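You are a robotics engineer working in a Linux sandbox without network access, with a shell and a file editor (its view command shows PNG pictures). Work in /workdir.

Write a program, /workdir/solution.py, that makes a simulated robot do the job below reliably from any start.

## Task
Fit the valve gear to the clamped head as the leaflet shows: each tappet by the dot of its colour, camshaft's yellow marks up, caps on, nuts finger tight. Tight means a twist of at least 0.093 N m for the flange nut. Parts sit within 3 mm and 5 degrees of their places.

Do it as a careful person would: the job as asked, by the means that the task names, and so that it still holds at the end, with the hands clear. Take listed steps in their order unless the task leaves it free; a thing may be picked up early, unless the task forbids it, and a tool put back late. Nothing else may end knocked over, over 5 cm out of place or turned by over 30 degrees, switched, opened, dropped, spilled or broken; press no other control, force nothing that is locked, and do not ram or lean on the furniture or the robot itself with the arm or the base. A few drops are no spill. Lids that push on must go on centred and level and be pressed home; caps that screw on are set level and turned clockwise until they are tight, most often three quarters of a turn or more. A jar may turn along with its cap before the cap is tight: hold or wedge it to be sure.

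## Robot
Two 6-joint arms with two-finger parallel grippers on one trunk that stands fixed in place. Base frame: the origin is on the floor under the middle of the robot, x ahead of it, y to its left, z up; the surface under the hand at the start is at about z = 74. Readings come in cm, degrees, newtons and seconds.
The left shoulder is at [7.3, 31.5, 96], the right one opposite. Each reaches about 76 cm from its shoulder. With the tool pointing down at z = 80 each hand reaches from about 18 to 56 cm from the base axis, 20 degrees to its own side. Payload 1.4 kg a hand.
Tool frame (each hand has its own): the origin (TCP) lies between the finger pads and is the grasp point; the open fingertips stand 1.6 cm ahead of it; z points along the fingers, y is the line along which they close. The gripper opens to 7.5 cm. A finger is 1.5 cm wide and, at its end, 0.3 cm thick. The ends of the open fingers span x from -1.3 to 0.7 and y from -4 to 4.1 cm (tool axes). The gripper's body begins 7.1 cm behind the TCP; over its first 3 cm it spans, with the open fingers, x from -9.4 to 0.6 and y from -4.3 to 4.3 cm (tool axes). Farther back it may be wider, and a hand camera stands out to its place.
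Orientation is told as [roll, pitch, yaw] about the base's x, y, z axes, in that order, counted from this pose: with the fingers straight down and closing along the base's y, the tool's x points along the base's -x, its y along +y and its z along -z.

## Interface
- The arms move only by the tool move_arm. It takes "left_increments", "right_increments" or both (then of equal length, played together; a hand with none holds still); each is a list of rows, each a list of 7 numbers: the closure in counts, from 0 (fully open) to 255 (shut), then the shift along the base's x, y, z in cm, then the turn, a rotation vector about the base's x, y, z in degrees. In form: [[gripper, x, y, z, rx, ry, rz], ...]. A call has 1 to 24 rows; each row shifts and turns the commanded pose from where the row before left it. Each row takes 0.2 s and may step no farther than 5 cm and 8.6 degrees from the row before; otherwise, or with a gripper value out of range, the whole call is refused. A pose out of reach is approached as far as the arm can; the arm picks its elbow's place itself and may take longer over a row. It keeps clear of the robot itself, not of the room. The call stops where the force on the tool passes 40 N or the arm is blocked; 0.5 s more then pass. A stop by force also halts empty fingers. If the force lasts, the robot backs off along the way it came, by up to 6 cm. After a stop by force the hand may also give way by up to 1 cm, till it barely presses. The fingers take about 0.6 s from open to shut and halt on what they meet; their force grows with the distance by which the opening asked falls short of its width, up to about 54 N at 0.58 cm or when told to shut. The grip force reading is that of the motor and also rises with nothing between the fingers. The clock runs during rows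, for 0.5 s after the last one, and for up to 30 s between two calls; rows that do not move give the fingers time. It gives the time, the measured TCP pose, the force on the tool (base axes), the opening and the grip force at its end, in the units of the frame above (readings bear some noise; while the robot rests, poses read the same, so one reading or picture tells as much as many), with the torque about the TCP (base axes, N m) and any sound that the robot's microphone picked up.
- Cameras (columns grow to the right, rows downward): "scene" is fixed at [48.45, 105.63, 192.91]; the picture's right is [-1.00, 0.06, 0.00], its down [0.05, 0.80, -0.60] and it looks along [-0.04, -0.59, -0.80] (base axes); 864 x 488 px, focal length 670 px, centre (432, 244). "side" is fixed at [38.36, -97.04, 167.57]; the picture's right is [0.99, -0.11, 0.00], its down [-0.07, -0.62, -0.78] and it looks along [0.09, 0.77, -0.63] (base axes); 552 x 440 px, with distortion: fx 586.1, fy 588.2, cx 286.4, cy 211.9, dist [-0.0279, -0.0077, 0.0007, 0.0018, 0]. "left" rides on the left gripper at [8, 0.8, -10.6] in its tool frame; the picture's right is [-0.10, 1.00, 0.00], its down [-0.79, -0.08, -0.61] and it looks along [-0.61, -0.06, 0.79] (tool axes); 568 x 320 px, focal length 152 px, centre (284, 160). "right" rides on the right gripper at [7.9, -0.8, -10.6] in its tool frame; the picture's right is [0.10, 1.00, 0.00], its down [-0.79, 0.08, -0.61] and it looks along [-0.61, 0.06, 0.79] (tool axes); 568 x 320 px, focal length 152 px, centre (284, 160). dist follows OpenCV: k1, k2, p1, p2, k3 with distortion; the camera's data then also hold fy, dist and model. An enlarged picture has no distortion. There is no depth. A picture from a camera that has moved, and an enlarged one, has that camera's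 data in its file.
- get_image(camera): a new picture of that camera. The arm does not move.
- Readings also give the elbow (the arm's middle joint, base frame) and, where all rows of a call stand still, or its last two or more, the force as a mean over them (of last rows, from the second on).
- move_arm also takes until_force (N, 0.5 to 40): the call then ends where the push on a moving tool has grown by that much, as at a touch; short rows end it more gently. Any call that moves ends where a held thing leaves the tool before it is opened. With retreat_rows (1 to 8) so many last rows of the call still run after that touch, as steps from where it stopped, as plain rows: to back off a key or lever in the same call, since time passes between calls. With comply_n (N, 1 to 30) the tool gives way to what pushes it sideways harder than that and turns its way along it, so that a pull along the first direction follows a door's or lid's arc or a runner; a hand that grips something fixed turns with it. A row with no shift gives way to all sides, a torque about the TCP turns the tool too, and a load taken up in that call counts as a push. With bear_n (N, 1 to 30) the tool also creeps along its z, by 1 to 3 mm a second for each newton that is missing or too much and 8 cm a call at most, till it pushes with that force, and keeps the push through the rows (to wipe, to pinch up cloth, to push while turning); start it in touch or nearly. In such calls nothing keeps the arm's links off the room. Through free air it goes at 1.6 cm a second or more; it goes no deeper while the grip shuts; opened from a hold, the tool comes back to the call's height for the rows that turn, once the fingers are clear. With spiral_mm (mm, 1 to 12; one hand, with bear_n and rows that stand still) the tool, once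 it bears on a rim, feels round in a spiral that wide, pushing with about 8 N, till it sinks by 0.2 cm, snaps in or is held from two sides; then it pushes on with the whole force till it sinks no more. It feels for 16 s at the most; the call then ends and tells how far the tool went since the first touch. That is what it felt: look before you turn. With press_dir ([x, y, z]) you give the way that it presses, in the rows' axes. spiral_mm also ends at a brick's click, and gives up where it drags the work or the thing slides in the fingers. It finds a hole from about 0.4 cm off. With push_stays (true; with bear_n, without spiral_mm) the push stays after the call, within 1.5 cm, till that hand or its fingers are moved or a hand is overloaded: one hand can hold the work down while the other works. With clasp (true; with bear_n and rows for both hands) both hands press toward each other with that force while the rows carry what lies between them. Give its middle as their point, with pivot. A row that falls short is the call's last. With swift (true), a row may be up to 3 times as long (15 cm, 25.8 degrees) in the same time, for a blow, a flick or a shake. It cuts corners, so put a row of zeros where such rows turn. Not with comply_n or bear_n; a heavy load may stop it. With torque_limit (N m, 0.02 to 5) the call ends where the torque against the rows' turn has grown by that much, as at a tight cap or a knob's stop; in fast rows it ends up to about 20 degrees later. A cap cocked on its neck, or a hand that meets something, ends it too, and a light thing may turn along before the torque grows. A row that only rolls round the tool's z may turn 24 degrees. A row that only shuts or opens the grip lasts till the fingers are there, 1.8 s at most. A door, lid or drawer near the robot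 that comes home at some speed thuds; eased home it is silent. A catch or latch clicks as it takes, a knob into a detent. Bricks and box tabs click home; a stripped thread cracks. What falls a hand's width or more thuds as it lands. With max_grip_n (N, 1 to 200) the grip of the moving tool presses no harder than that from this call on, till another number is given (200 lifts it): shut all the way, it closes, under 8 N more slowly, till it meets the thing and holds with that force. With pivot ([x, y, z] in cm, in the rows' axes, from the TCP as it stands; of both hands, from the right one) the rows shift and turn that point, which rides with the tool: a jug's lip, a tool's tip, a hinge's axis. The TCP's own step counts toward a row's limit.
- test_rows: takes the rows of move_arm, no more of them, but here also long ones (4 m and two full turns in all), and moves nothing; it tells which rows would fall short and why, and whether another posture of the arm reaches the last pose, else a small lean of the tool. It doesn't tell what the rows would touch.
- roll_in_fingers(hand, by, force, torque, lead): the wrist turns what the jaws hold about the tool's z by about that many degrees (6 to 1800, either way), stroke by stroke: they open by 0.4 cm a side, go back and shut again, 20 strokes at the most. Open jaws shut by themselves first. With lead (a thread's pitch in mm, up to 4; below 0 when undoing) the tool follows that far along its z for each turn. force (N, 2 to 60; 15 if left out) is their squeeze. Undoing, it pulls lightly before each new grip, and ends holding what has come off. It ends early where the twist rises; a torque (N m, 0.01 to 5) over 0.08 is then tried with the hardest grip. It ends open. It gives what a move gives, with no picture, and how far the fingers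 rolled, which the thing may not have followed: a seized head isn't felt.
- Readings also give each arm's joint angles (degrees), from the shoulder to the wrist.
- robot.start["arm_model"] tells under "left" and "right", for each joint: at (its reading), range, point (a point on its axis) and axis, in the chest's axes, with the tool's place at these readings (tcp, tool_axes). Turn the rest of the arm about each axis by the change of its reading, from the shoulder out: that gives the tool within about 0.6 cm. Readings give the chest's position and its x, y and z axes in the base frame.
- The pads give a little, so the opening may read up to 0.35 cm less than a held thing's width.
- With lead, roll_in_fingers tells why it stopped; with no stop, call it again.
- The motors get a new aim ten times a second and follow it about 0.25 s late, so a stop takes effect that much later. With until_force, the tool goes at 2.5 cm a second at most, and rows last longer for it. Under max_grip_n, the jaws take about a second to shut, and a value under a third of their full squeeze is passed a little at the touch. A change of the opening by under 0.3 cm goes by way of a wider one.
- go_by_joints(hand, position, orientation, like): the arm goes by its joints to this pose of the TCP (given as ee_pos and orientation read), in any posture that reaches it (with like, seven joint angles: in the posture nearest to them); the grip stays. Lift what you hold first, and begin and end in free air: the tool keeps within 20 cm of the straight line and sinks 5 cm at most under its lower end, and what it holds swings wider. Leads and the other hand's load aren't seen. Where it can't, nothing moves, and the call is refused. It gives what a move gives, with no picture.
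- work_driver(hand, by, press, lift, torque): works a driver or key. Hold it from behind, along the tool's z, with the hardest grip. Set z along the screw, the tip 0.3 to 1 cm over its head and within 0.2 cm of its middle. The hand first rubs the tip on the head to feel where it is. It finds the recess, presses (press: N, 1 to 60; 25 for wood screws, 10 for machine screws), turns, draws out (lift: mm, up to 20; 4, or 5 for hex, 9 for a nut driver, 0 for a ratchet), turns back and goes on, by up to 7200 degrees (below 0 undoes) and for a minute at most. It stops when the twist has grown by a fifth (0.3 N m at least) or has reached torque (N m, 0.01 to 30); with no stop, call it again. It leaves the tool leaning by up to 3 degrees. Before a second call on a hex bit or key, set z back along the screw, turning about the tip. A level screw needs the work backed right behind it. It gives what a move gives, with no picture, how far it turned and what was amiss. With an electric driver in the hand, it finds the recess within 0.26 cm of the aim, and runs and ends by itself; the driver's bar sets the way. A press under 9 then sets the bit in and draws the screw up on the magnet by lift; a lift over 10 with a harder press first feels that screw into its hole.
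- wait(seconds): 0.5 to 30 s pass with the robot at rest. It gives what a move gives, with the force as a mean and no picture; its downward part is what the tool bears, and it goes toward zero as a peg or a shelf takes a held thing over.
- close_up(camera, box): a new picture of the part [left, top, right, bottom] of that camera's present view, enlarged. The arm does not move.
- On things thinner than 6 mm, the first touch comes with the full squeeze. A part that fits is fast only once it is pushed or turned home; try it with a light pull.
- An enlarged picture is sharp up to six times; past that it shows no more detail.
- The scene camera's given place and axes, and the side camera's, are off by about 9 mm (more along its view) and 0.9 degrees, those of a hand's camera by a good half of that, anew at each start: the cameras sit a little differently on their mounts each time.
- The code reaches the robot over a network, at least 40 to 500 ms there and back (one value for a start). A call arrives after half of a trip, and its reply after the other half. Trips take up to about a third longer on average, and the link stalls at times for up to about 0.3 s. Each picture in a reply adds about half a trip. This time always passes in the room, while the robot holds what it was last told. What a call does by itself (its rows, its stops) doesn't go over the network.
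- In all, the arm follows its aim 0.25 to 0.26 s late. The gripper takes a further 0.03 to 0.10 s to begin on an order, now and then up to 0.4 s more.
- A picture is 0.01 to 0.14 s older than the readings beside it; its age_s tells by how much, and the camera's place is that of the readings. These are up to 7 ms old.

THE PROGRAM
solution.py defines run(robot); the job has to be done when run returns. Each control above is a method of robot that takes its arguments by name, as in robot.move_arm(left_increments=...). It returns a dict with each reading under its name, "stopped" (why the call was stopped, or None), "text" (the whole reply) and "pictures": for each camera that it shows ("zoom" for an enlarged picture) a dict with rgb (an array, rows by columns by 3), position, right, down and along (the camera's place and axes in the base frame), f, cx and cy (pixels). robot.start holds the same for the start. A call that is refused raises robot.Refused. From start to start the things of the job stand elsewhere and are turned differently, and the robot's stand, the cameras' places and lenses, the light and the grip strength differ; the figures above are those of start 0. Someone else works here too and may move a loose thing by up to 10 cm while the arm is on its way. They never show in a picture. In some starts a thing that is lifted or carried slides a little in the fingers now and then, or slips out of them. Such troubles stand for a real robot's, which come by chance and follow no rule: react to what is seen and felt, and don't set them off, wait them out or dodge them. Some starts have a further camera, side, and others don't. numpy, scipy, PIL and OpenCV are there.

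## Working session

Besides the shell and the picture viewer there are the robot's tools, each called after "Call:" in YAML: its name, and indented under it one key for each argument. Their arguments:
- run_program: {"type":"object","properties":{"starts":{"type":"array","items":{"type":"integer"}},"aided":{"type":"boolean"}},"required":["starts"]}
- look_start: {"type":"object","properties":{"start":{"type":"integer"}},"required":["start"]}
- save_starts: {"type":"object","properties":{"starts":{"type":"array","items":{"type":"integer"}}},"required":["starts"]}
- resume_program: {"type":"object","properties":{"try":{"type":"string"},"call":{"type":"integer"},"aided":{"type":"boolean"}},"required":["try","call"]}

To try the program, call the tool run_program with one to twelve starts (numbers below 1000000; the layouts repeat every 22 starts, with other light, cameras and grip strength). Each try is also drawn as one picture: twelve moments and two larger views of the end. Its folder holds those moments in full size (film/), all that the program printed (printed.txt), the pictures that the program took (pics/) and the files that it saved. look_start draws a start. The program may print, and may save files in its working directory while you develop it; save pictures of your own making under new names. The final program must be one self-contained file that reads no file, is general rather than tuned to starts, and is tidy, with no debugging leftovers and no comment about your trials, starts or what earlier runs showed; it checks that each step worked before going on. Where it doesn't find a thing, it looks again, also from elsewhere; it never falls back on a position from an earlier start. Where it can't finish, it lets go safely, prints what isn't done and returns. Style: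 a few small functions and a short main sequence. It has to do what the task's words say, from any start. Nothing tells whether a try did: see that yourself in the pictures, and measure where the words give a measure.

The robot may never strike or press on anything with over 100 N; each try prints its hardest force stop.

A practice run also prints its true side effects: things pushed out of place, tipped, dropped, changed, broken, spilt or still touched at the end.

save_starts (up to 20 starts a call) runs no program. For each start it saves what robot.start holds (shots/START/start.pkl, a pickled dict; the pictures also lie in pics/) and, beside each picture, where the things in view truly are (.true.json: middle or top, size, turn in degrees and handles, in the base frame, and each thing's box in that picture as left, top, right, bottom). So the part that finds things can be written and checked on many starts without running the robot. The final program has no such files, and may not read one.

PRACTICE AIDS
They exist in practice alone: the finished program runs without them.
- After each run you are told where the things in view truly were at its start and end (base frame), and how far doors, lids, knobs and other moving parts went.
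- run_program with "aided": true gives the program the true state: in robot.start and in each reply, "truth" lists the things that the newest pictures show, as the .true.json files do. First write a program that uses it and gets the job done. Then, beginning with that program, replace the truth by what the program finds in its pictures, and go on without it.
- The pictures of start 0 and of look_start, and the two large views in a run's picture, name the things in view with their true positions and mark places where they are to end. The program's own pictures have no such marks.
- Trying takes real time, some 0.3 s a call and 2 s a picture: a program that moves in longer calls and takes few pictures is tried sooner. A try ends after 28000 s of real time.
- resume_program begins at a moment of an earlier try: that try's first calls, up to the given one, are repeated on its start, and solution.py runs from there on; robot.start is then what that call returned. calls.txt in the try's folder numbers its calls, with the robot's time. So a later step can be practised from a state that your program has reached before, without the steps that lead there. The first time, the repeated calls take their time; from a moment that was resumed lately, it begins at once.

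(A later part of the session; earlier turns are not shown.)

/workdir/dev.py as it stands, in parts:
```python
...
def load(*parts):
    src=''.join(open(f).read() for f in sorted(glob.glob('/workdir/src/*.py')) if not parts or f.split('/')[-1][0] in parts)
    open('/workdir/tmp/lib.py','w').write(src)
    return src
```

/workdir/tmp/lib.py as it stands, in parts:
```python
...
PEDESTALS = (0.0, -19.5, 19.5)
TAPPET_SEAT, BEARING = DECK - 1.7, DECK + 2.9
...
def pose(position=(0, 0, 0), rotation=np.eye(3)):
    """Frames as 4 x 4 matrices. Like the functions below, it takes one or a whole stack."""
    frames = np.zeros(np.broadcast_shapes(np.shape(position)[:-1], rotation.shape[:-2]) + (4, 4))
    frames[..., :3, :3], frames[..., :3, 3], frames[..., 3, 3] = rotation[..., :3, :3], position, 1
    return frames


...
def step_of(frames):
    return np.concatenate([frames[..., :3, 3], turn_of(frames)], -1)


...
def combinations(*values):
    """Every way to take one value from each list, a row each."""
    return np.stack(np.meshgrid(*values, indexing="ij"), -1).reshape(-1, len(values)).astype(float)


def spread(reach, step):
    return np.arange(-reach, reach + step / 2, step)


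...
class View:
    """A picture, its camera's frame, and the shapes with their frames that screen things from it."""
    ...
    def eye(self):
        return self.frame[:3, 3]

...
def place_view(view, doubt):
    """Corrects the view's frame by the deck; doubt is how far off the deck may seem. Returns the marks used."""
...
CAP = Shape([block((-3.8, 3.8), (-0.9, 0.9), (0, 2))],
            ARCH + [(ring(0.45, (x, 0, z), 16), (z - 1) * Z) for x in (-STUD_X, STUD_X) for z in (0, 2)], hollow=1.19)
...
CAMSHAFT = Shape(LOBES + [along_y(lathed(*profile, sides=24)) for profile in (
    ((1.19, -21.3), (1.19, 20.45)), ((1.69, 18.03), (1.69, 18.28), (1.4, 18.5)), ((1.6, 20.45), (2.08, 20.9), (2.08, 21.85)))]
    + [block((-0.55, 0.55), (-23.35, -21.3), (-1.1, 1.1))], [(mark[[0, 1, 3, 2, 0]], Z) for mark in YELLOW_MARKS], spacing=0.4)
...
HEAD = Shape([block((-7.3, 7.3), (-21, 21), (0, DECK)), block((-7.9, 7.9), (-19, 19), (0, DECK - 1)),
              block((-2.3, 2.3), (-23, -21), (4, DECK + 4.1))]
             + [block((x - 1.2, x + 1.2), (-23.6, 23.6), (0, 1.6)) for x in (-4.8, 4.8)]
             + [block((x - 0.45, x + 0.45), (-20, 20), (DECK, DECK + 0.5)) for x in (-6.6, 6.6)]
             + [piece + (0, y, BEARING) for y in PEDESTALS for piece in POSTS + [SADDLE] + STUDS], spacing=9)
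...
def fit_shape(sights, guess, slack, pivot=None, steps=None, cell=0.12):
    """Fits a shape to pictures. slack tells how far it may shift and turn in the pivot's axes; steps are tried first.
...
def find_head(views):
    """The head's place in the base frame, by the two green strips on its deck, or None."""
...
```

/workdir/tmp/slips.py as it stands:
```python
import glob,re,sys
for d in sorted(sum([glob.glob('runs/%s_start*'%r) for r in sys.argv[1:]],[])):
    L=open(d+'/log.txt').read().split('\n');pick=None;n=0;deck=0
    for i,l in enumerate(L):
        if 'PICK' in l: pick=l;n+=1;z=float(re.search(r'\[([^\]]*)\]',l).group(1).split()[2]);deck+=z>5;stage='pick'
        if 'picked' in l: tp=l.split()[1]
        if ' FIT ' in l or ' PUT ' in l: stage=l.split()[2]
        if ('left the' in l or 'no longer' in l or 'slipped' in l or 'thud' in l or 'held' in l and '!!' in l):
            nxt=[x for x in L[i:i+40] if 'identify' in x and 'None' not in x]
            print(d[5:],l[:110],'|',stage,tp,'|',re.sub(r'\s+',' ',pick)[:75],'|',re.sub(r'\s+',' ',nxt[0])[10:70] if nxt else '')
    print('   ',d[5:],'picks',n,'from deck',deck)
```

```bash
cd /workdir && cat src/a_geo.py src/b_kin.py; cat trace_job.py
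```

```text
"""Fits tappets, camshaft, caps and nuts to the clamped cylinder head.

Lengths are in cm and angles in degrees. The world frame is the head's own: its origin lies on the
bench under the head's middle, y runs along the bores away from the red fork, and z points up.
Every picture is placed in that frame by the dots and bolt holes on the head's deck.
"""
from contextlib import suppress
from functools import cached_property, lru_cache, partial
from itertools import product

import cv2
import numpy as np
from numpy.linalg import inv, norm
from scipy.optimize import differential_evolution, least_squares
from scipy.spatial import ConvexHull
from scipy.spatial.transform import Rotation

# ---------------------------------------------------------------- dimensions

BENCH_IN_BASE = 74.0
DECK = 8.1
BORES = np.array([-16.0, -11.9, -6.7, -2.6, 2.6, 6.7, 11.9, 16.0])
DOTS = np.array([(-3.0, y, DECK) for y in BORES])
BOLT_HOLES = np.array([(x, y, DECK) for x in (-4.8, 4.8) for y in (-16.6, -9.3, -3, 3, 9.3, 16.6)])
PEDESTALS = (0.0, -19.5, 19.5)
TAPPET_SEAT, BEARING = DECK - 1.7, DECK + 2.9
STUD_X, STUD_TOP = 2.7, DECK + 5.85
X, Y, Z = np.eye(3)


# ---------------------------------------------------------------- poses

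def unit(v):
    return v / norm(v, axis=-1, keepdims=True)


def turn(vectors):
    """The rotation matrices of rotation vectors."""
    vectors = np.array(vectors, float)
    return Rotation.from_rotvec(vectors.reshape(-1, 3), degrees=True).as_matrix().reshape(vectors.shape + (3,))


def turn_of(frames):
    vectors = Rotation.from_matrix(frames[..., :3, :3].reshape(-1, 3, 3)).as_rotvec(degrees=True)
    return vectors.reshape(frames.shape[:-2] + (3,))


def pose(position=(0, 0, 0), rotation=np.eye(3)):
    """Frames as 4 x 4 matrices. Like the functions below, it takes one or a whole stack."""
    frames = np.zeros(np.broadcast_shapes(np.shape(position)[:-1], rotation.shape[:-2]) + (4, 4))
    frames[..., :3, :3], frames[..., :3, 3], frames[..., 3, 3] = rotation[..., :3, :3], position, 1
    return frames


def raised(frames, height):
    return pose(np.multiply.outer(height, Z)) @ frames


def backed(tools, distance):
    """Tool frames drawn up and a little back along the fingers, without moving the way that these close."""
    return pose(distance * unit(Z - tools[..., 2:3, 1] * tools[..., :3, 1] - 0.3 * tools[..., :3, 2])) @ tools


def turned(vectors):
    return pose(rotation=turn(vectors))


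def levelled(frame):
    """The frame with its z straight up."""
    return pose(frame[:3, 3], turn(np.degrees(np.arctan2(frame[1, 0] - frame[0, 1], frame[0, 0] + frame[1, 1])) * Z))


def frame_of(step):
    """The frame of six numbers: a shift and a rotation vector."""
    return pose(step[..., :3], turn(step[..., 3:]))


def step_of(frames):
    return np.concatenate([frames[..., :3, 3], turn_of(frames)], -1)


def carry(frames, points):
    shifts = frames[:3, 3] if frames.ndim == 2 else frames[..., None, :3, 3]
    return np.asarray(points, float) @ np.swapaxes(frames[..., :3, :3], -1, -2) + shifts


def gap(a, b):
    """Distance and angle between frames."""
    step = step_of(inv(a) @ b)
    return norm(step[..., :3], axis=-1), norm(step[..., 3:], axis=-1)


def angle_between(a, b):
    return np.degrees(np.arccos(np.clip((unit(a) * unit(b)).sum(-1), -1, 1)))


def combinations(*values):
    """Every way to take one value from each list, a row each."""
    return np.stack(np.meshgrid(*values, indexing="ij"), -1).reshape(-1, len(values)).astype(float)


def spread(reach, step):
    return np.arange(-reach, reach + step / 2, step)


# ---------------------------------------------------------------- pictures

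class View:
    """A picture, its camera's frame, and the shapes with their frames that screen things from it."""

    def __init__(self, picture):
        self.rgb = picture["rgb"].astype(np.float32)
        self.f, self.centre = picture["f"], np.array([picture["cx"], picture["cy"]])
        self.size = np.array(self.rgb.shape[1::-1])
        u, _, v = np.linalg.svd(np.array([picture[axis] for axis in ("right", "down", "along")]).T)
        self.frame, self.screens = pose(picture["position"], u @ v), []
        shades = np.log(self.rgb + 20) @ np.float32([[0.33, 1.2, -0.7], [0.34, 0, 1.4], [0.33, -1.2, -0.7]])
        self.shades = {0: cv2.GaussianBlur(shades, (0, 0), 0.8)}

    @property
    def eye(self):
        return self.frame[:3, 3]

    @cached_property
    def bench_and_brass(self):
        """Which pixels have the bench's blue, and which the yellow of brass and of the camshaft's marks."""
        red, _, blue = cv2.split(cv2.GaussianBlur(self.rgb, (0, 0), 1.2))
        blueness = (blue - red) / (blue + red + 30)
        places = self.at_height(combinations(*[np.linspace(0.04, 0.96, 20)] * 2) * self.size, 0)
        places = places[(np.abs(places[:, :2]) < (27, 60)).all(1) & self.shows(places)]
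        bench = (np.percentile(self.colours(self.project(places)[None], blueness), 60) if len(places) > 12
                 else np.median(blueness) + 0.12)
        return blueness > bench - 0.065, blueness < bench - 0.37

    def project(self, points, frame=None):
        local = carry(inv(self.frame if frame is None else frame), points)
        return self.centre + self.f * local[..., :2] / np.maximum(local[..., 2:], 1e-3)

    def at_height(self, pixels, height):
        flat = (np.asarray(pixels, float) - self.centre) / self.f
        rays = np.concatenate([flat, np.ones_like(flat[..., :1])], -1) @ self.frame[:3, :3].T
        return self.eye + rays * (height - self.eye[2]) / np.minimum(rays[..., 2:], -1e-3)

    def pixel_at(self, points):
        """The size of a pixel at about these points."""
        return np.mean(np.abs((points - self.eye) @ self.frame[:3, 2])) / self.f

    def holds(self, pixels, border=3):
        return ((pixels > border) & (pixels < self.size - border)).all(-1)

    def shows(self, points, swell=0.08):
        shown = self.holds(self.project(points))
        for shape, frame in self.screens:
            shown[shown] = ~shape.hides(frame, self.eye, points[shown], swell)
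        return shown

    def softened(self, length, points):
        """Brightness and hue, blurred by about this length at those points."""
        level = int(max(0, round(2 * np.log2(length / self.pixel_at(points)))))
        if level not in self.shades:
            self.shades[level] = cv2.GaussianBlur(self.shades[0], (0, 0), 0.8 * 2 ** (level / 2))
        return self.shades[level]

    def colours(self, pixels, image=None):
        """The colours at a two-dimensional array of pixel places."""
        places = np.clip(pixels - 0.5, -9, 9999).astype(np.float32)
        return cv2.remap(self.rgb if image is None else image, places, None, cv2.INTER_LINEAR,
                         borderMode=cv2.BORDER_REPLICATE)

    def plan(self, xs, ys, height, image=None):
        """The picture as it lies on a level plane, rows along x and columns along y."""
        return self.colours(self.project(combinations(xs, ys, [height]).reshape(len(xs), len(ys), 3)), image)


def greenness(rgb):
    return (rgb[..., 1] - (rgb[..., 0] + rgb[..., 2]) / 2) / (rgb.sum(-1) / 3 + 25)


def peak(scores):
    """The place of a score map's highest value, to a fraction of a cell, and that value."""
    at = np.array(np.unravel_index(scores.argmax(), scores.shape))
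    if (at == 0).any() or (at == np.array(scores.shape) - 1).any():
        return at.astype(float), 0.0
    top = scores[tuple(at)]
    before, after = (np.array([scores[tuple(at + way * step)] for step in np.eye(2, dtype=int)]) for way in (-1, 1))
    return at + 0.5 * (before - after) / np.minimum(before + after - 2 * top, -1e-9), top


# ---------------------------------------------------------------- placing a camera by the head

def disc_scores(view, cell, margin):
    """How much each spot of the deck looks like a bolt hole and like a dot, and the spots' x and y."""
    xs, ys = np.arange(-6 - margin, 6 + margin, cell), np.arange(-18 - margin, 18 + margin, cell)
    deck = view.plan(xs, ys, DECK)
    maps = []
    for image, radius, half, least in ((np.log(deck.max(-1) + 20), 0.5, 0.75, 0.06), (greenness(deck), 0.7, 0.8, 0.04)):
        n = int(round(half / cell))
        distance = np.hypot(*np.mgrid[-n:n + 1, -n:n + 1]) * cell
        disc = np.clip((distance - radius) / 0.12, -0.5, 0.5).astype(np.float32)
        disc = (disc - disc.mean()) / disc.std() / disc.size
        box = (2 * n + 1,) * 2
        contrast = np.sqrt(np.maximum(cv2.blur(image ** 2, box) - cv2.blur(image, box) ** 2, least ** 2))
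        maps.append(cv2.filter2D(image, -1, disc) / contrast)
    return maps, xs, ys


def deck_marks(view, reach, least):
    """The deck's discs found within reach of where the view expects them: their places and their pixels."""
    cell = 0.05 if reach < 0.5 else 0.1
    maps, xs, ys = disc_scores(view, cell, reach + 0.3)
    n = int(round(reach / cell))
    places, pixels = [], []
    for scores, discs in zip(maps, (BOLT_HOLES, DOTS)):
        for disc in discs:
            i, j = np.abs(xs - disc[0]).argmin() - n, np.abs(ys - disc[1]).argmin() - n
            at, score = peak(scores[i:i + 2 * n + 1, j:j + 2 * n + 1])
            pixel = view.project([xs[i] + at[0] * cell, ys[j] + at[1] * cell, DECK])
            if score > least and view.holds(pixel, 4):
                places.append(disc)
                pixels.append(pixel)
    return np.reshape(places, (-1, 3)), np.reshape(pixels, (-1, 2))


def slide_onto_deck(view, reach):
    """Shifts and turns the view's camera to where the deck's discs match best."""
    maps, xs, ys = disc_scores(view, 0.1, reach + 5)
    maps = [cv2.GaussianBlur(cv2.dilate(np.maximum(m - 0.5, 0), np.ones((7, 7))), (0, 0), 2)[::2, ::2].copy() for m in maps]
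    cell, n = 0.2, int(reach / 0.2)
    steps = combinations([0], [0], spread(3, 1.5), spread(6, 3), spread(6, 3), spread(8, 2))
    moves = pose(DECK * Z) @ frame_of(steps) @ pose(-DECK * Z)
    totals = np.zeros((len(moves), 2 * n + 1, 2 * n + 1), np.float32)
    for scores, discs in zip(maps, (BOLT_HOLES, DOTS)):
        seen = view.at_height(view.project(carry(moves, discs)), DECK)[..., :2]
        corners = np.clip(np.round((seen - (xs[0], ys[0])) / cell) - n, 0, np.array(scores.shape) - 2 * n - 1)
        for total, places in zip(totals, corners.astype(int)):
            for i, j in places:
                total += scores[i:i + 2 * n + 1, j:j + 2 * n + 1]
    best, i, j = np.unravel_index(totals.argmax(), totals.shape)
    view.frame = inv(pose([(i - n) * cell, (j - n) * cell, 0]) @ moves[best]) @ view.frame


def place_view(view, doubt):
    """Corrects the view's frame by the deck; doubt is how far off the deck may seem. Returns the marks used."""
    guess = view.frame
    if doubt > 1:
        slide_onto_deck(view, doubt)
    slack = np.array([doubt] * 3 + [2 * doubt] * 3)
    for reach, least, noise in ((0.9, 0.65, 0.15), (0.6, 0.7, 0.06), (0.3, 0.8, 0.02), (0.2, 0.8, 0.012))[doubt <= 1:]:
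        places, pixels = deck_marks(view, reach, least)
        if len(places) < 4:
            break
        scale = norm(places - view.eye, axis=1, keepdims=True) / view.f

        so_far = step_of(inv(guess) @ view.frame)

        def misses(more):
            off = (view.project(places, guess @ frame_of(so_far + more)) - pixels) * scale / noise
            return np.r_[off.ravel(), (so_far + more) / slack]

        fit = least_squares(misses, np.zeros(6), loss="cauchy", f_scale=2)
        view.frame = guess @ frame_of(so_far + fit.x)
        good = norm(fit.fun[:-6].reshape(-1, 2), axis=1) < 5
    else:
        if good.sum() >= 5 and np.ptp(places[good, 0]) > 1:
            return places[good], pixels[good]
    view.frame = guess
    return None
# ---------------------------------------------------------------- the arms' geometry

DOWN = np.diag([-1.0, 1.0, -1.0, 1.0])
SHOULDERS = {"left": np.array([6.0, 30.0, 96.0]), "right": np.array([6.0, -30.0, 96.0])}
UPPER_ARM, FOREARM, ELBOW_BEND, WRIST, HAND, CRANK = 26.4, 25.22, 13.77, 7.4, 16.63, 4.4
JOINT_AXES = np.array([Z, Y, Y, Y, -X, Z])
JOINT_STEPS = np.array([0 * X, 2 * X, UPPER_ARM * Z, FOREARM * Z, WRIST * Z, 0 * Z])
JOINT_ZEROS = np.array([0, 0, -ELBOW_BEND, ELBOW_BEND, 0, 0])
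JOINT_RANGE = np.array([[-100, -45, 22, -85, -82, -115], [100, 112, 160, 85, 82, 115]])
HAND_MIDDLE = (-CRANK, 0, 4 - HAND)
STIFFNESS = np.radians([8000, 8000, 8000, 1000, 1000, 1000])  # N cm a degree


def joints_for(tools):
    """Joint angles for tool frames given from the shoulder. Out of reach, the elbow comes out straight."""
    along, across = tools[..., :3, 2], tools[..., :3, 0]
    wrist = tools[..., :3, 3] - HAND * along - CRANK * across
    swing = np.arctan2(wrist[..., 1], wrist[..., 0])
    out = np.stack([np.cos(swing), np.sin(swing), 0 * swing], -1)
    aside = np.cross(Z, out)
    pitch = np.arctan2((along * out).sum(-1), along[..., 2]) % (2 * np.pi)
    r = (wrist * out).sum(-1) - WRIST * np.sin(pitch) - 2
    h = wrist[..., 2] - WRIST * np.cos(pitch)
    bend = np.arccos(np.clip((r ** 2 + h ** 2 - UPPER_ARM ** 2 - FOREARM ** 2) / (2 * UPPER_ARM * FOREARM), -1, 1))
    lift = np.arctan2(r, h) - np.arctan2(FOREARM * np.sin(bend), UPPER_ARM + FOREARM * np.cos(bend))
    elbow = bend + np.radians(ELBOW_BEND)
    unrolled = np.cross(aside, np.sin(pitch)[..., None] * out + np.cos(pitch)[..., None] * Z)
    roll = np.arctan2((across * np.cross(along, unrolled)).sum(-1), (across * unrolled).sum(-1))
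    lean = np.arcsin(np.clip((along * aside).sum(-1), -1, 1))
    return np.degrees(np.stack([swing, lift, elbow, pitch - lift - elbow, lean, roll], -1))


def unstretched(joints):
    """The joints with a nearly straight elbow, which is hard to steer, bent to the end of its range."""
    return joints + np.maximum(JOINT_RANGE[0, 2] - joints[..., 2:3], 0) * (0, -0.49, 1, -0.51, 0, 0)


def links(joints):
    """The frames of the six joints and of the tool, from the shoulder."""
    steps = pose(JOINT_STEPS, turn(JOINT_AXES * (joints + JOINT_ZEROS)[..., None]))
    frames = [steps[..., 0, :, :]]
    for i in range(1, 6):
        frames.append(frames[-1] @ steps[..., i, :, :])
    return frames + [frames[-1] @ pose([CRANK, 0, HAND])]


def torques(joints, point, force):
    """The torques on the joints, in N cm, of a force at this point of the tool frame."""
    frames = links(joints)
    place = (frames[-1] @ [*point, 1])[..., :3]
    return np.stack([np.cross(frame[..., :3, :3] @ axis, place - frame[..., :3, 3]) @ force
                     for frame, axis in zip(frames, JOINT_AXES)], -1)


"""Development only: runs the job with a log and annotated pictures."""
import sys,time,os,pickle,traceback,importlib.util,shutil
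sys.path.insert(0,'/workdir')
import numpy as np,cv2
np.set_printoptions(precision=2,suppress=True,linewidth=220)
RAW=[0]
class Proxy:
    def __init__(s,robot,log): s._r=robot;s.n=0;s.start=robot.start;s.Refused=robot.Refused;s.last=robot.start;s.log=log
    def __getattr__(s,k):
        if k.startswith('_'): raise AttributeError(k)
        f=getattr(s._r,k)
        def g(**kw):
            s.n+=1
            try: r=f(**kw)
            except s.Refused as e: s.log('!!REFUSED',k,e);raise
            if 'time' in r:
                s.last=r
                said=[l for l in r['text'].split('\n') if ':' not in l[:24] and 'joints allow' not in l or 'sound' in l or 'heard' in l]
                if said or r.get('stopped'): s.log('!!',r.get('stopped'),said)
            return r
        return g
def traced(robot,L,main=None,pictures=True):
    out=open('log.txt','w',buffering=1);t0=time.time();fits=[];os.makedirs('keep',exist_ok=True)
    def log(*a): print('%d %.0fs'%(R.n,R.last['time']),*a,file=out)
    R=Proxy(robot,log);L.log=log;L.RAW=RAW;L.print=lambda *a:(log('##',*a),print(R.n,*a))
    S=L.step_of;inv=np.linalg.inv
    f0=L.fit_shape
    def fit_shape(sights,guess,*a,**k):
        F,m=f0(sights,guess,*a,**k);fits.append((sights[0],guess,F,m));del fits[:-4];return F,m
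    L.fit_shape=fit_shape
    def snap(tag,fit,raw=False):
        (v,shape),g,F,m=fit
        im=(255*(v.rgb/255)**.7).astype(np.uint8)
        for u in v.project(L.edges_seen(v,shape,F)[0]): cv2.circle(im,tuple(((u-.5)*16).astype(int).tolist()),14,(255,0,0),-1,16,4)
        if pictures: cv2.imwrite(f'keep/{R.n:04d}_{tag}.jpg',im[...,::-1],[1,80])
        if raw or m<.6 or RAW[0] and tag=='measure': pickle.dump(dict(rgb=v.rgb.astype(np.uint8),f=v.f,centre=v.centre,frame=v.frame,guess=g,fit=F,screens=[(names.get(id(s),'hand'),fr) for s,fr in v.screens],shape=names.get(id(shape))),open(f'keep/{R.n:04d}_{tag}.pkl','wb'))
    names={id(getattr(L,n)):n for n in('TAPPET','CAP','NUT','CAMSHAFT','HEAD','REST','LEAFLET_STAND','TRUNK','PEDESTAL','CAPPED')}
    def wrap(owner,name,after,before=None):
        f=getattr(owner,name)
        def g(*a,**k):
            fits.clear();c=before(*a,**k) if before else None;r='RAISED'
            try: r=f(*a,**k);return r
            finally:
                try: after(r,c,*a,**k)
                except Exception: log('trace error',traceback.format_exc()[-300:])
        setattr(owner,name,g)
    def show(tag):
        if fits: snap(tag,max(fits,key=lambda f:f[3]))
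        return ' '.join('%.2f'%f[3] for f in fits)
    first=[]
    l0=L.fit_loose
    def fit_loose(*a):
        r=l0(*a);first.append(fits[-1]);return r
    L.fit_loose=fit_loose
    def measured(r,c,b,a,p,reach):
        if first: fits[:]=first[:1]
        log('  measure',r,S(inv(c)@p.frame),show('measure'),'lie',p.lie,'rival %.2f'%max([f[3] for f in first[1:]],default=0))
    wrap(L,'measure',measured,lambda b,a,p,reach:(first.clear(),p.frame)[1])
    def identified(r,c,v,kinds,pixel,blobs):
        f=max(first,key=lambda f:f[3]) if r is None or r=='RAISED' else min(first,key=lambda f:(f[0][1] is not r[0].shape,L.gap(r[0].nearest(r[0].settled(f[2]),r[1]),r[1])[1],-f[3]))
        odd=r is None or r[0].stance(r[1])[0]
        if odd or R.n>200: log('  identify',r and r[0].name,r and r[0].stance(r[1])[0],S(f[2]),'%.2f'%f[3]);snap('identify',f,True)
    wrap(L,'identify',identified,lambda *a:first.clear())
    B=L.pose(L.BITE)
    wrap(L,'refit',lambda r,c,b,a:log('  refit',r or '',S(inv(B)@a.held@inv(c)@B),show('refit'),'open',[m.opening for m in a.team]),lambda b,a:a.held.copy())
    wrap(L,'take_bearings',lambda r,c,b,a,s:log('  bearings',('landmark '+show('landmark')) if fits else 'deck' if len(a.sights)>c[1] else 'NONE',(a.tool-c[0])[:3,3]),lambda b,a,s:(a.tool,len(a.sights)))
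    wrap(L,'look_at_fit',lambda r,c,b,a,s,p:log('  seen',S(inv(s.frame)@fits[-1][2]),show('seen')))
    wrap(L,'press_home',lambda r,c,b,a,s,p:log('  felt',r if isinstance(r,str) else round(r,2)))
    wrap(L,'height_over',lambda r,c,a,f:log('  sunk',*[(S(inv(f)@m.tool@m.held),'F',m.force) for m in a.team]))
    wrap(L.Arm,'glide',lambda r,c,a,T,*x:log('  glide',r or '',R.n-c,(a.tool-T)[:3,3],*([a.force,a.joints] if r else [])),lambda *a:R.n)
    wrap(L,'pick',lambda r,c,b,p,G,firm:log('  picked',r if isinstance(r,str) else '',[a.opening for a in G]),lambda b,p,G,firm:[log(' PICK',a.side,p.kind.name,'lie',p.lie,S(p.frame),'firm' if firm else 'loose','lean %.0f'%L.angle_between((p.frame@g)[:3,2],-L.Z),a.joints_at(p.frame@g).round()) for a,g in G.items()])
    wrap(L,'put_down',lambda r,c,b,a,f:log('  put',r or ''),lambda b,a,f:log(' PUT',S(f)))
    wrap(L,'fit',lambda r,c,b,a,s,arc,f:log('  fitted',r or ''),lambda b,a,s,arc,f:log(' FIT',arc,a.joints_at(f@inv(a.held)).round()))
    wrap(L,'let_go',lambda *a:None,lambda a,o:log('  let go at',S(a.tool@a.held),a.opening,R.last[a.side+'_wrist_torque']))
    wrap(L,'fill',lambda r,c,b,s:log('DONE' if r is True else 'FAILED',s.name,'real %.0f cpu %.0f'%(time.time()-t0,time.process_time())),lambda b,s:log('SEAT',s.name))
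    wrap(L.Bench,'set_up',lambda r,c,b:log('set up',b.head,S(b.leaflet),r if isinstance(r,str) else [k.name[0] for k in r]))
    wrap(L.Bench,'survey',lambda r,c,b,k:R.n>c and log('survey',' '.join('%s%s(%.1f,%.1f)'%(p.kind.name[:3],p.lie or '',*p.frame[:2,3]) for p in b.parts if not p.fitted),'missing',[k.name for k in b.missing()]),lambda b,k:R.n)
    try: (main or L.run)(R)
    finally: log('end real %.0f cpu %.0f'%(time.time()-t0,time.process_time()))
```

```bash
cd /workdir && ls runs | tail -8; ls runs/036*; d=$(ls -d runs/036*/* | head -1); ls $d | head; ls $d/pics | tail -5; for f in runs/036*/*/log.txt; do echo $f; grep -A14 "SEAT camshaft" $f | head -0; awk '/SEAT camshaft/{p=1} p&&/seen|felt/{print} /DONE camshaft/{p=0}' $f; done
```

```text
038_start84
039_start18
040_start106
040_start128
040_start18
040_start40
040_start62
040_start84
runs/036_start66:
calls.txt
film
film.png
keep
log.txt
pics
printed.txt
solution.py

runs/036_start69:
calls.txt
film
film.png
keep
log.txt
pics
printed.txt
solution.py

runs/036_start70:
calls.txt
film
film.png
keep
log.txt
pics
printed.txt
solution.py

runs/036_start71:
calls.txt
film
film.png
keep
log.txt
pics
printed.txt
solution.py

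runs/036_start72:
calls.txt
film
film.png
keep
log.txt
pics
printed.txt
solution.py

runs/036_start73:
calls.txt
film
film.png
keep
log.txt
pics
printed.txt
solution.py

runs/036_start76:
calls.txt
film
film.png
keep
log.txt
pics
printed.txt
solution.py

runs/036_start78:
calls.txt
film
film.png
keep
log.txt
pics
printed.txt
solution.py

runs/036_start81:
calls.txt
film
film.png
keep
log.txt
pics
printed.txt
solution.py

runs/036_start84:
calls.txt
film
film.png
keep
log.txt
pics
printed.txt
solution.py

runs/036_start86:
calls.txt
film
film.png
keep
log.txt
pics
printed.txt
solution.py

runs/036_start87:
calls.txt
film
film.png
keep
log.txt
pics
printed.txt
solution.py
runs/036_start66/calls.txt
runs/036*/*/log.txtls: cannot access 'runs/036_start66/calls.txt/pics': Not a directory
grep: runs/036*/*/log.txt: No such file or directory
awk: fatal: cannot open file `runs/036*/*/log.txt' for reading: No such file or directory
```

```bash
cd /workdir && for f in runs/036_*/log.txt; do echo $f; awk '/SEAT camshaft/{p=1} p&&/seen|felt/{print} /DONE camshaft/{p=0}' $f; done; ls runs/036_start66/pics | tail -8; ls runs/036_start66/keep | tail; tail -30 runs/036_start66/printed.txt
```

```text
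runs/036_start66/log.txt
541 809s   felt -0.07
543 809s   seen [ 0.02  0.02 -0.1  -0.19 -0.32  0.05] 0.79
runs/036_start69/log.txt
585 925s   felt 0.04
587 925s   seen [-0.03 -0.07  0.01  0.72  0.33  0.05] 0.78
runs/036_start70/log.txt
664 1210s   felt -0.05
666 1210s   seen [ 0.    0.01  0.02 -0.14  0.05  0.06] 0.70
runs/036_start71/log.txt
507 817s   felt 0.05
509 817s   seen [-0.02 -0.02  0.03 -0.21 -1.35  0.13] 0.79
runs/036_start72/log.txt
669 1043s   felt -0.05
671 1043s   seen [ 0.01  0.05 -0.   -0.   -0.43  0.06] 0.69
runs/036_start73/log.txt
596 1025s   felt -0.06
598 1025s   seen [ 0.04  0.06 -0.01 -0.09 -1.74  0.24] 0.70
runs/036_start76/log.txt
671 1068s   felt -0.04
673 1068s   seen [ 0.01  0.11 -0.02  0.06  0.67  0.09] 0.68
runs/036_start78/log.txt
660 1045s   felt -0.06
662 1045s   seen [-0.    0.05 -0.06  0.32  1.72  0.22] 0.79
runs/036_start81/log.txt
637 1111s   felt -0.02
639 1111s   seen [-0.01  0.05 -0.03 -0.01 -2.58  0.  ] 0.66
runs/036_start84/log.txt
runs/036_start86/log.txt
543 960s   felt 0.02
545 960s   seen [-0.01 -0.02  0.05 -0.01 -1.03  0.07] 0.75
runs/036_start87/log.txt
529 807s   felt -0.11
531 807s   seen [-0.01 -0.14  0.03  0.27 -0.92 -0.46] 0.61
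986_zoom.json
986_zoom.png
987_zoom.json
987_zoom.png
990_zoom.json
990_zoom.png
992_zoom.json
992_zoom.png
1740_measure.jpg
1753_refit.jpg
1759_refit.jpg
1781_seen.jpg
1799_seen.jpg
1816_seen.jpg
1832_seen.jpg
1848_seen.jpg
1878_seen.jpg
1888_seen.jpg
223 black tappet at x = 0, y = 11.9: it stood differently from how it had seemed
637 cap at x = 0, y = -19.5: the arm was stopped on its way
1696 nut at x = -2.7, y = 19.5: the fingers didn't close on it properly
1700 nut at x = -2.7, y = 19.5: it stood differently from how it had seemed
1706 nut at x = -2.7, y = 19.5: it wasn't where it had been seen
1889 The valve gear is fitted.
```

```bash
cd /workdir && python3 -c "import dev;dev.load()" && cat runs/036_start66/pics/992_zoom.json; ls runs/036_start66/pics | sort -n | tail -4; ls runs/036_start66/pics | wc -l; head -5 runs/036_start66/calls.txt; tail -5 runs/036_start66/calls.txt; ls runs/036_start66/film; cat dev.py
```

```text
{"position": [30.14, 1.66, 87.53], "right": [0.9949, 0.0049, 0.1008], "down": [-0.0744, -0.6392, 0.7654], "along": [0.0681, -0.769, -0.6356], "f": 759.2, "cx": 281.0, "cy": 292.5, "age_s": 0.026}1964_zoom.json
1964_zoom.png
1965_zoom.json
1965_zoom.png
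618
1 2.0 s move_arm
2 6.0 s move_arm
3 6.1 s close_up
4 6.5 s close_up
5 7.0 s close_up
1885 3267.4 s move_arm
1886 3269.6 s move_arm
1887 3269.6 s close_up
1888 3269.9 s close_up
1889 3273.8 s move_arm
00_0s.png
01_83s.png
02_149s.png
03_303s.png
04_579s.png
05_880s.png
06_1090s.png
07_1496s.png
08_2043s.png
09_2648s.png
10_2935s.png
11_3274s.png
import glob
def load(*parts):
    src=''.join(open(f).read() for f in sorted(glob.glob('/workdir/src/*.py')) if not parts or f.split('/')[-1][0] in parts)
    open('/workdir/tmp/lib.py','w').write(src)
    return src
```

```bash
cd /workdir && cat > tmp/roll.py <<'EOF'
"""roll.py run : the camshaft's roll in the last pictures of each try."""
import sys,glob,json,re,os
sys.path.insert(0,'/workdir/tmp')
from lib import *
from PIL import Image
np.set_printoptions(precision=2,suppress=True,linewidth=200)
def pic(f):
    d=json.load(open(f));d['rgb']=np.array(Image.open(f[:-4]+'png').convert('RGB'));return d
for d in sorted(glob.glob('/workdir/runs/%s_*'%sys.argv[1])):
    fs=sorted(glob.glob(d+'/pics/*.json'),key=lambda f:int(os.path.basename(f).split('_')[0]))
    head=find_head([View(pic(f)) for f in fs if os.path.basename(f).startswith('000_')])
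    out=[];last=None
    for f in fs[::-1][:90]:
        p=pic(f)
        if p['f']>600: continue
        if last is not None and norm(np.array(p['position'])-last)<3: continue
        last=np.array(p['position'])
        v=View(p);v.frame=pose(-head)@v.frame;v.screens=[]
        if not place_view(v,5): continue
        v.screens=[(HEAD,np.eye(4))]+[(CAP,pose((0,y,BEARING))) for y in PEDESTALS]
        F,m=fit_shape([(v,CAMSHAFT)],pose(BEARING*Z),[.1,.3,.1,.2,20,.2],steps=combinations([0],spread(.3,.15),[0],[0],spread(20,2),[0]),cell=.12)
        out.append('%s y%.2f roll %.1f (%.2f)'%(os.path.basename(f)[:4],F[1,3],step_of(F)[4],m))
        if len(out)>=4: break
    print(os.path.basename(d),' | '.join(out),flush=True)
EOF
time python3 tmp/roll.py 036
```

```text
036_start66 1964 y0.13 roll 1.7 (0.77) | 1954 y0.13 roll 1.6 (0.67) | 1827 y0.12 roll 0.9 (0.67) | 1748 y0.14 roll 0.3 (0.74)
036_start69 1451 y-0.11 roll 0.2 (0.74) | 1300 y-0.14 roll 3.1 (0.40) | 1283 y-0.08 roll 1.5 (0.76) | 1141 y-0.11 roll -0.3 (0.77)
036_start70 2216 y0.03 roll -0.5 (0.78) | 2206 y0.02 roll -1.4 (0.69) | 2037 y0.04 roll -2.2 (0.78) | 1951 y0.08 roll -0.9 (0.78)
036_start71 1775 y0.10 roll -3.6 (0.77) | 1765 y0.11 roll -6.1 (0.72) | 1597 y0.10 roll -1.1 (0.75) | 1455 y0.12 roll -5.0 (0.72)
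036_start72 2024 y0.08 roll -0.5 (0.74) | 2014 y0.08 roll 3.6 (0.71) | 1882 y0.08 roll 7.7 (0.65) | 1666 y0.03 roll -1.8 (0.82)
036_start73 2001 y0.03 roll -2.2 (0.77) | 1865 y0.04 roll -1.7 (0.67) | 1822 y0.06 roll -3.0 (0.79) | 1618 y0.02 roll -2.9 (0.78)
036_start76 2428 y0.13 roll 1.8 (0.78) | 2283 y0.10 roll 3.1 (0.66) | 2243 y-0.01 roll 2.0 (0.79) | 1951 y0.07 roll 0.2 (0.79)
036_start78 1933 y-0.05 roll 3.8 (0.80) | 1923 y-0.04 roll 0.8 (0.75) | 1794 y-0.03 roll 3.0 (0.70) | 1749 y-0.05 roll 2.6 (0.80)
036_start81 2078 y0.06 roll -3.3 (0.77) | 2068 y0.05 roll 1.6 (0.70) | 1933 y0.05 roll 0.6 (0.73) | 1889 y0.07 roll -1.2 (0.77)
036_start84 285_ y-0.40 roll 11.2 (0.32) | 230_ y-0.07 roll 16.1 (0.22) | 170_ y0.00 roll -5.1 (0.14) | 063_ y0.05 roll -8.6 (0.23)
036_start86 1966 y-0.01 roll 2.3 (0.75) | 1956 y0.00 roll 1.7 (0.68) | 1817 y-0.00 roll 2.7 (0.70) | 1773 y-0.00 roll -0.5 (0.71)
036_start87 1937 y-0.12 roll 3.4 (0.77) | 1927 y-0.12 roll 4.3 (0.74) | 1791 y-0.12 roll 5.5 (0.73) | 1578 y-0.17 roll 1.9 (0.79)
real	0m21.523s
user	0m21.214s
sys	0m0.271s
```

```bash
cd /workdir && cat > tmp/forkpics.py <<'EOF'
"""forkpics.py run : the best late picture of the fork in each try."""
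import sys,glob,json,re,os
sys.path.insert(0,'/workdir/tmp')
from lib import *
from PIL import Image
def pic(f):
    d=json.load(open(f));d['rgb']=np.array(Image.open(f[:-4]+'png').convert('RGB'));return d
tiles=[]
for d in sorted(glob.glob('/workdir/runs/%s_*'%sys.argv[1])):
    fs=sorted(glob.glob(d+'/pics/*.json'),key=lambda f:int(os.path.basename(f).split('_')[0]))
    head=find_head([View(pic(f)) for f in fs if os.path.basename(f).startswith('000_')])
    best=[]
    for f in fs[len(fs)//2:]:
        p=json.load(open(f));R=np.array([p['right'],p['down'],p['along']])
        l=R@(head+(0,-22.3,11.5)-np.array(p['position']))
        if l[2]<1: continue
        u=np.array([p['cx'],p['cy']])+p['f']*l[:2]/l[2]
        s=p['f']/l[2]
        if 1.5*s<u[0]<568-1.5*s and 1.5*s<u[1]<320-1.5*s: best.append((s,f,u))
    best.sort(key=lambda b:-b[0])
    for s,f,u in best[:1]+best[len(best)//3:len(best)//3+1]:
        im=cv2.imread(f[:-4]+'png');k=320/(8*s)
        t=cv2.warpAffine(im,np.array([[k,0,160-k*u[0]],[0,k,160-k*u[1]]]),(320,320),flags=cv2.INTER_CUBIC)
        cv2.putText(t,d[-7:]+' '+os.path.basename(f)[:4],(3,14),0,.5,(0,255,255));tiles.append(t)
while len(tiles)%6: tiles.append(0*tiles[0])
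cv2.imwrite('/workdir/tmp/fork.png',np.vstack([np.hstack(tiles[i:i+6]) for i in range(0,len(tiles),6)]))
EOF
python3 tmp/forkpics.py 036
```

```text
(no output)
```

View /workdir/tmp/fork.png

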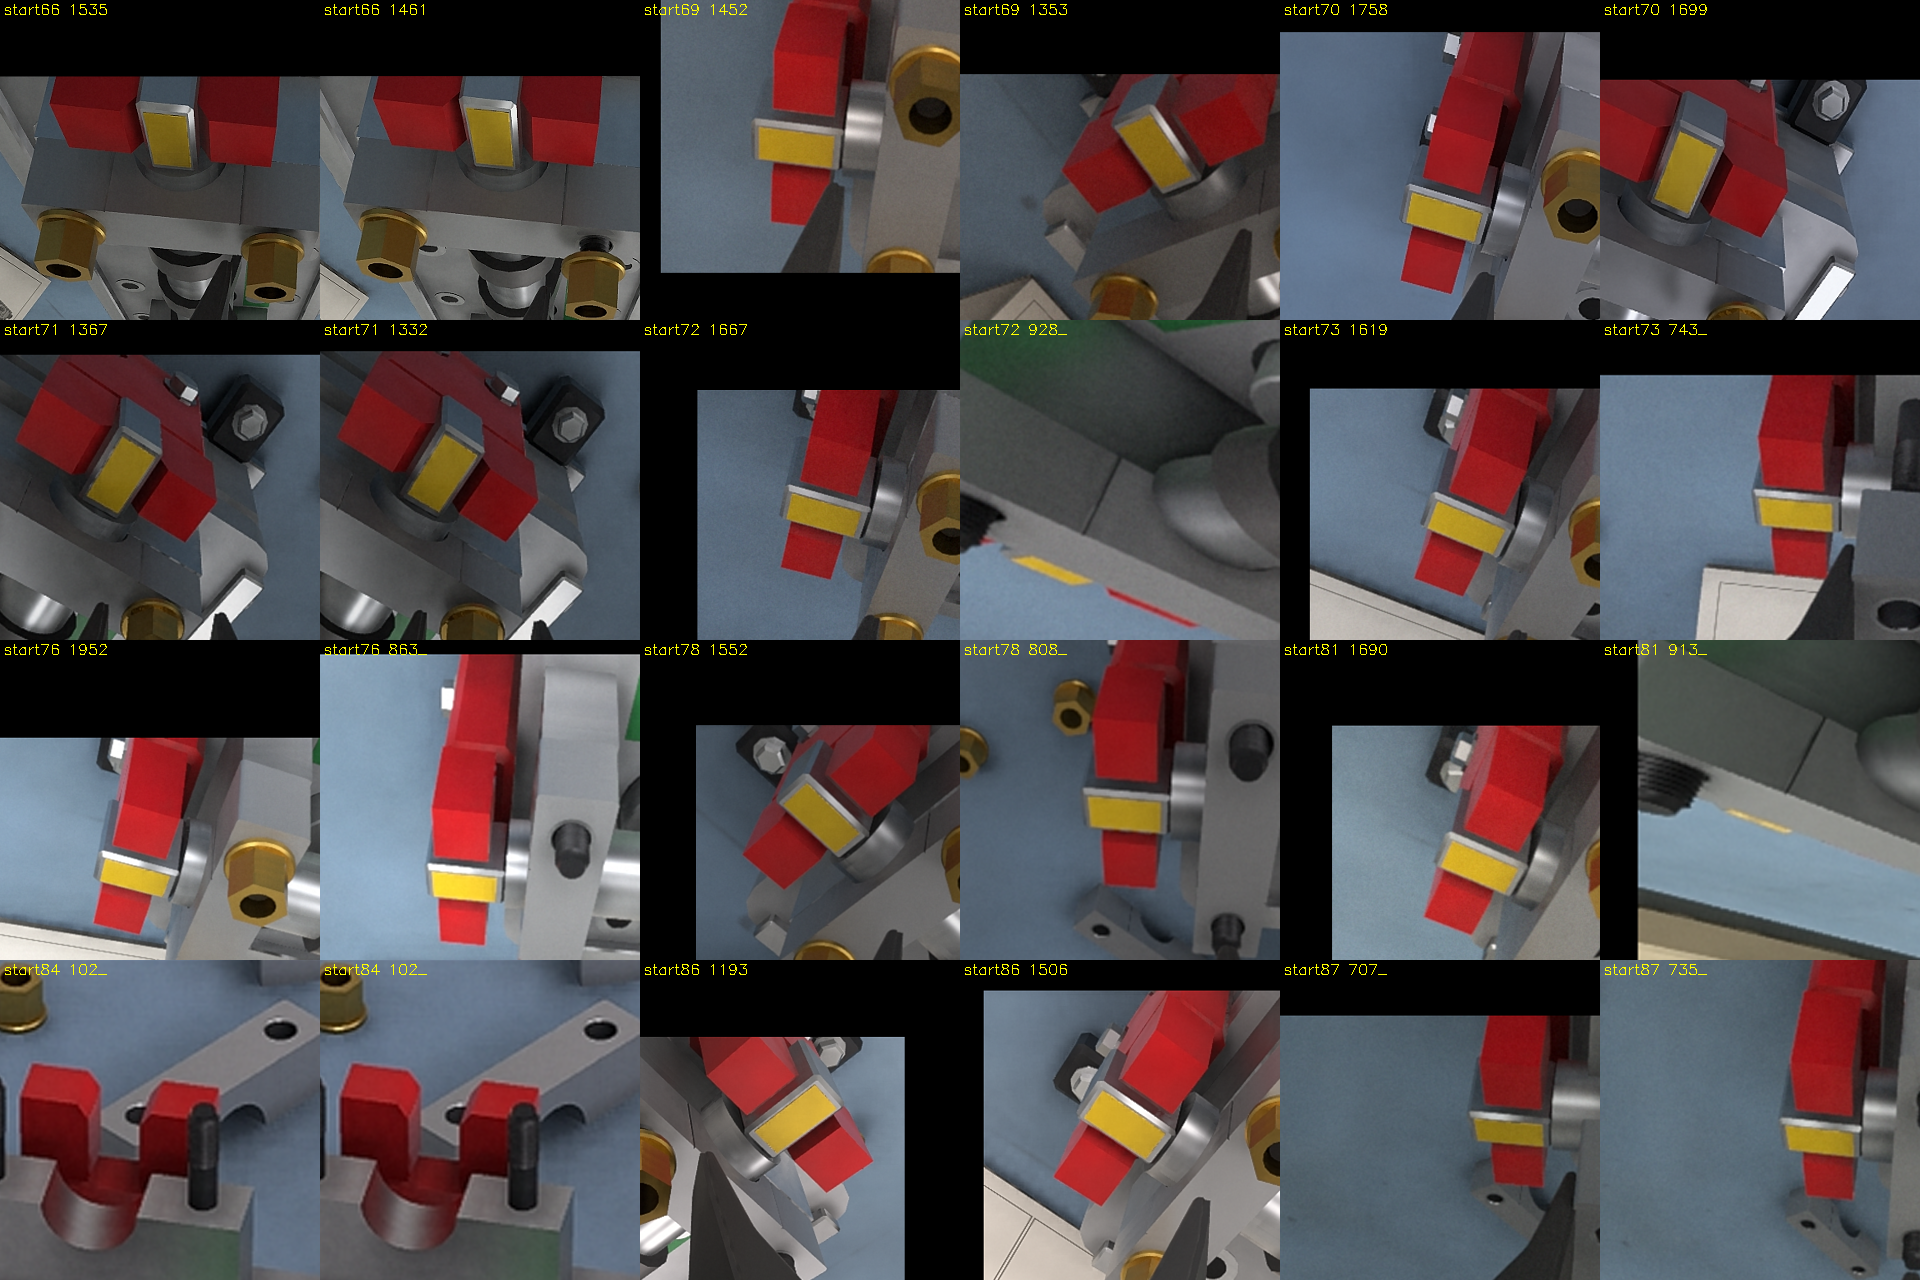

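```bash
cd /workdir && cat runs/03[46]_*/log.txt | grep '!!' | cut -d' ' -f3- | sed 's/[0-9.-]\+/N/g' | sort | uniq -c | sort -rn | cut -c1-260 | head -30; cat runs/03[46]_*/log.txt | grep '##' | sed 's/.*: //' | sort | uniq -c | sort -rn; python3 tmp/slips.py 034 | tail -40
```

```text
      7 !! stopped in row N (right hand): the held thing left the tool; the commanded pose is now the measured one ['stopped in row N (right hand): the held thing left the tool; the commanded pose is now the measured one']
      7 !! None ['the left tool went since the first touch: [N, N, N]']
      5 !! stopped in row N (left hand): it sank and bears again, or is held from two sides; the commanded pose is now the measured one ['the left tool went since the first touch: [N, N, N]', 'stopped in row N (left hand): it sank and bears again, or is held f
      3 !! stopped in row N (left hand): the held thing left the tool; the commanded pose is now the measured one ['stopped in row N (left hand): the held thing left the tool; the commanded pose is now the measured one']
      3 !! None ['the right tool went since the first touch: [N, N, N]']
      2 !! stopped in row N (left hand): the force on the tool passed its limit at N N (the readings are from after the stop); the commanded pose is now the measured one ['stopped in row N (left hand): the force on the tool passed its limit at N N (the reading
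      2 !! None ['right hand out of reach, approached as far as the arm can: row N (row N: the arm would meet the other arm; short by N cm and N degrees)']
      1 !! stopped in row N (right hand): the held thing left the tool; the commanded pose is now the measured one ['heard: thud', 'stopped in row N (right hand): the held thing left the tool; the commanded pose is now the measured one']
      1 !! stopped in row N (right hand): the arm was blocked; the commanded pose is now the measured one ['stopped in row N (right hand): the arm was blocked; the commanded pose is now the measured one']
      1 !! stopped in row N (right hand): it sank and bears again, or is held from two sides; the commanded pose is now the measured one ['the right tool went since the first touch: [N, N, N]', 'stopped in row N (right hand): it sank and bears again, or is hel
      1 !! None ['heard: thud']
    116 no hand could reach one
     20 there was no free way
      8 it stood differently from how it had seemed
      7 the fingers didn't close on it properly
      7 it slipped
      6 it wasn't where it had been seen
      5 the arm was stopped on its way
      5 something was in the hand's way
      4 silver tappet at x = 0, y = -2.6; silver tappet at x = 0, y = 2.6; silver tappet at x = 0, y = 16; camshaft at x = 0, y = 0; cap at x = 0, y = 0; cap at x = 0, y = -19.5; cap at x = 0, y = 19.5; nut at x = 2.7, y = 0; nut at x = -2.7, y = 0; nut at x = 2.7, y = -19.5; nut at x = -2.7, y = -19.5; nut at x = 2.7, y = 19.5; nut at x = -2.7, y = 19.5
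      2 it wouldn't go in
      2 black tappet at x = 0, y = 11.9; silver tappet at x = 0, y = -16; silver tappet at x = 0, y = -2.6; silver tappet at x = 0, y = 2.6; silver tappet at x = 0, y = 16; camshaft at x = 0, y = 0; cap at x = 0, y = 0; cap at x = 0, y = -19.5; cap at x = 0, y = 19.5; nut at x = 2.7, y = 0; nut at x = -2.7, y = 0; nut at x = 2.7, y = -19.5; nut at x = -2.7, y = -19.5; nut at x = 2.7, y = 19.5; nut at x = -2.7, y = 19.5
      1 it didn't sit down
      1 black tappet at x = 0, y = -11.9; black tappet at x = 0, y = -6.7; black tappet at x = 0, y = 6.7; black tappet at x = 0, y = 11.9; silver tappet at x = 0, y = -16; silver tappet at x = 0, y = -2.6; silver tappet at x = 0, y = 2.6; silver tappet at x = 0, y = 16; camshaft at x = 0, y = 0; cap at x = 0, y = 0; cap at x = 0, y = -19.5; cap at x = 0, y = 19.5; nut at x = 2.7, y = 0; nut at x = -2.7, y = 0; nut at x = 2.7, y = -19.5; nut at x = -2.7, y = -19.5; nut at x = 2.7, y = 19.5; nut at x = -2.7, y = 19.5
      1 2349 4014s ## The valve gear is fitted.
      1 2135 4172s ## The valve gear is fitted.
      1 1998 3831s ## The valve gear is fitted.
      1 1948 3410s ## The valve gear is fitted.
      1 1934 3686s ## The valve gear is fitted.
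      1 1925 3598s ## The valve gear is fitted.
      1 1889 3274s ## The valve gear is fitted.
      1 1886 3681s ## The valve gear is fitted.
      1 1859 3331s ## The valve gear is fitted.
      1 1857 3331s ## The valve gear is fitted.
      1 1796 3174s ## The valve gear is fitted.
      1 1789 3541s ## The valve gear is fitted.
      1 1757 3304s ## The valve gear is fitted.
      1 1744 3185s ## The valve gear is fitted.
      1 1726 3524s ## The valve gear is fitted.
      1 1699 3197s ## The valve gear is fitted.
      1 1693 3004s ## The valve gear is fitted.
    034_start45 picks 21 from deck 1
    034_start46 picks 21 from deck 2
    034_start48 picks 5 from deck 0
    034_start49 picks 0 from deck 0
    034_start51 picks 6 from deck 0
    034_start52 picks 20 from deck 1
    034_start54 picks 8 from deck 1
    034_start58 picks 22 from deck 0
034_start59 431 779s !! stopped in row 4 (left hand): it sank and bears again, or is held from two sides; the commanded po | FIT 692s | 373 668s PICK left silver tappet lie 0 [ 0.21 45.39 0. 0. 0. 170. ] firm le | 
    034_start59 picks 6 from deck 0
    034_start60 picks 22 from deck 0
    034_start62 picks 4 from deck 0
034_start63 608 1071s !! stopped in row 4 (left hand): it sank and bears again, or is held from two sides; the commanded p | FIT 988s | 551 958s PICK left cap lie 0 [ 5.13 -38.11 -0.05 0. 0. 129.22] firm lean 45 | 
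    034_start63 picks 21 from deck 0
```

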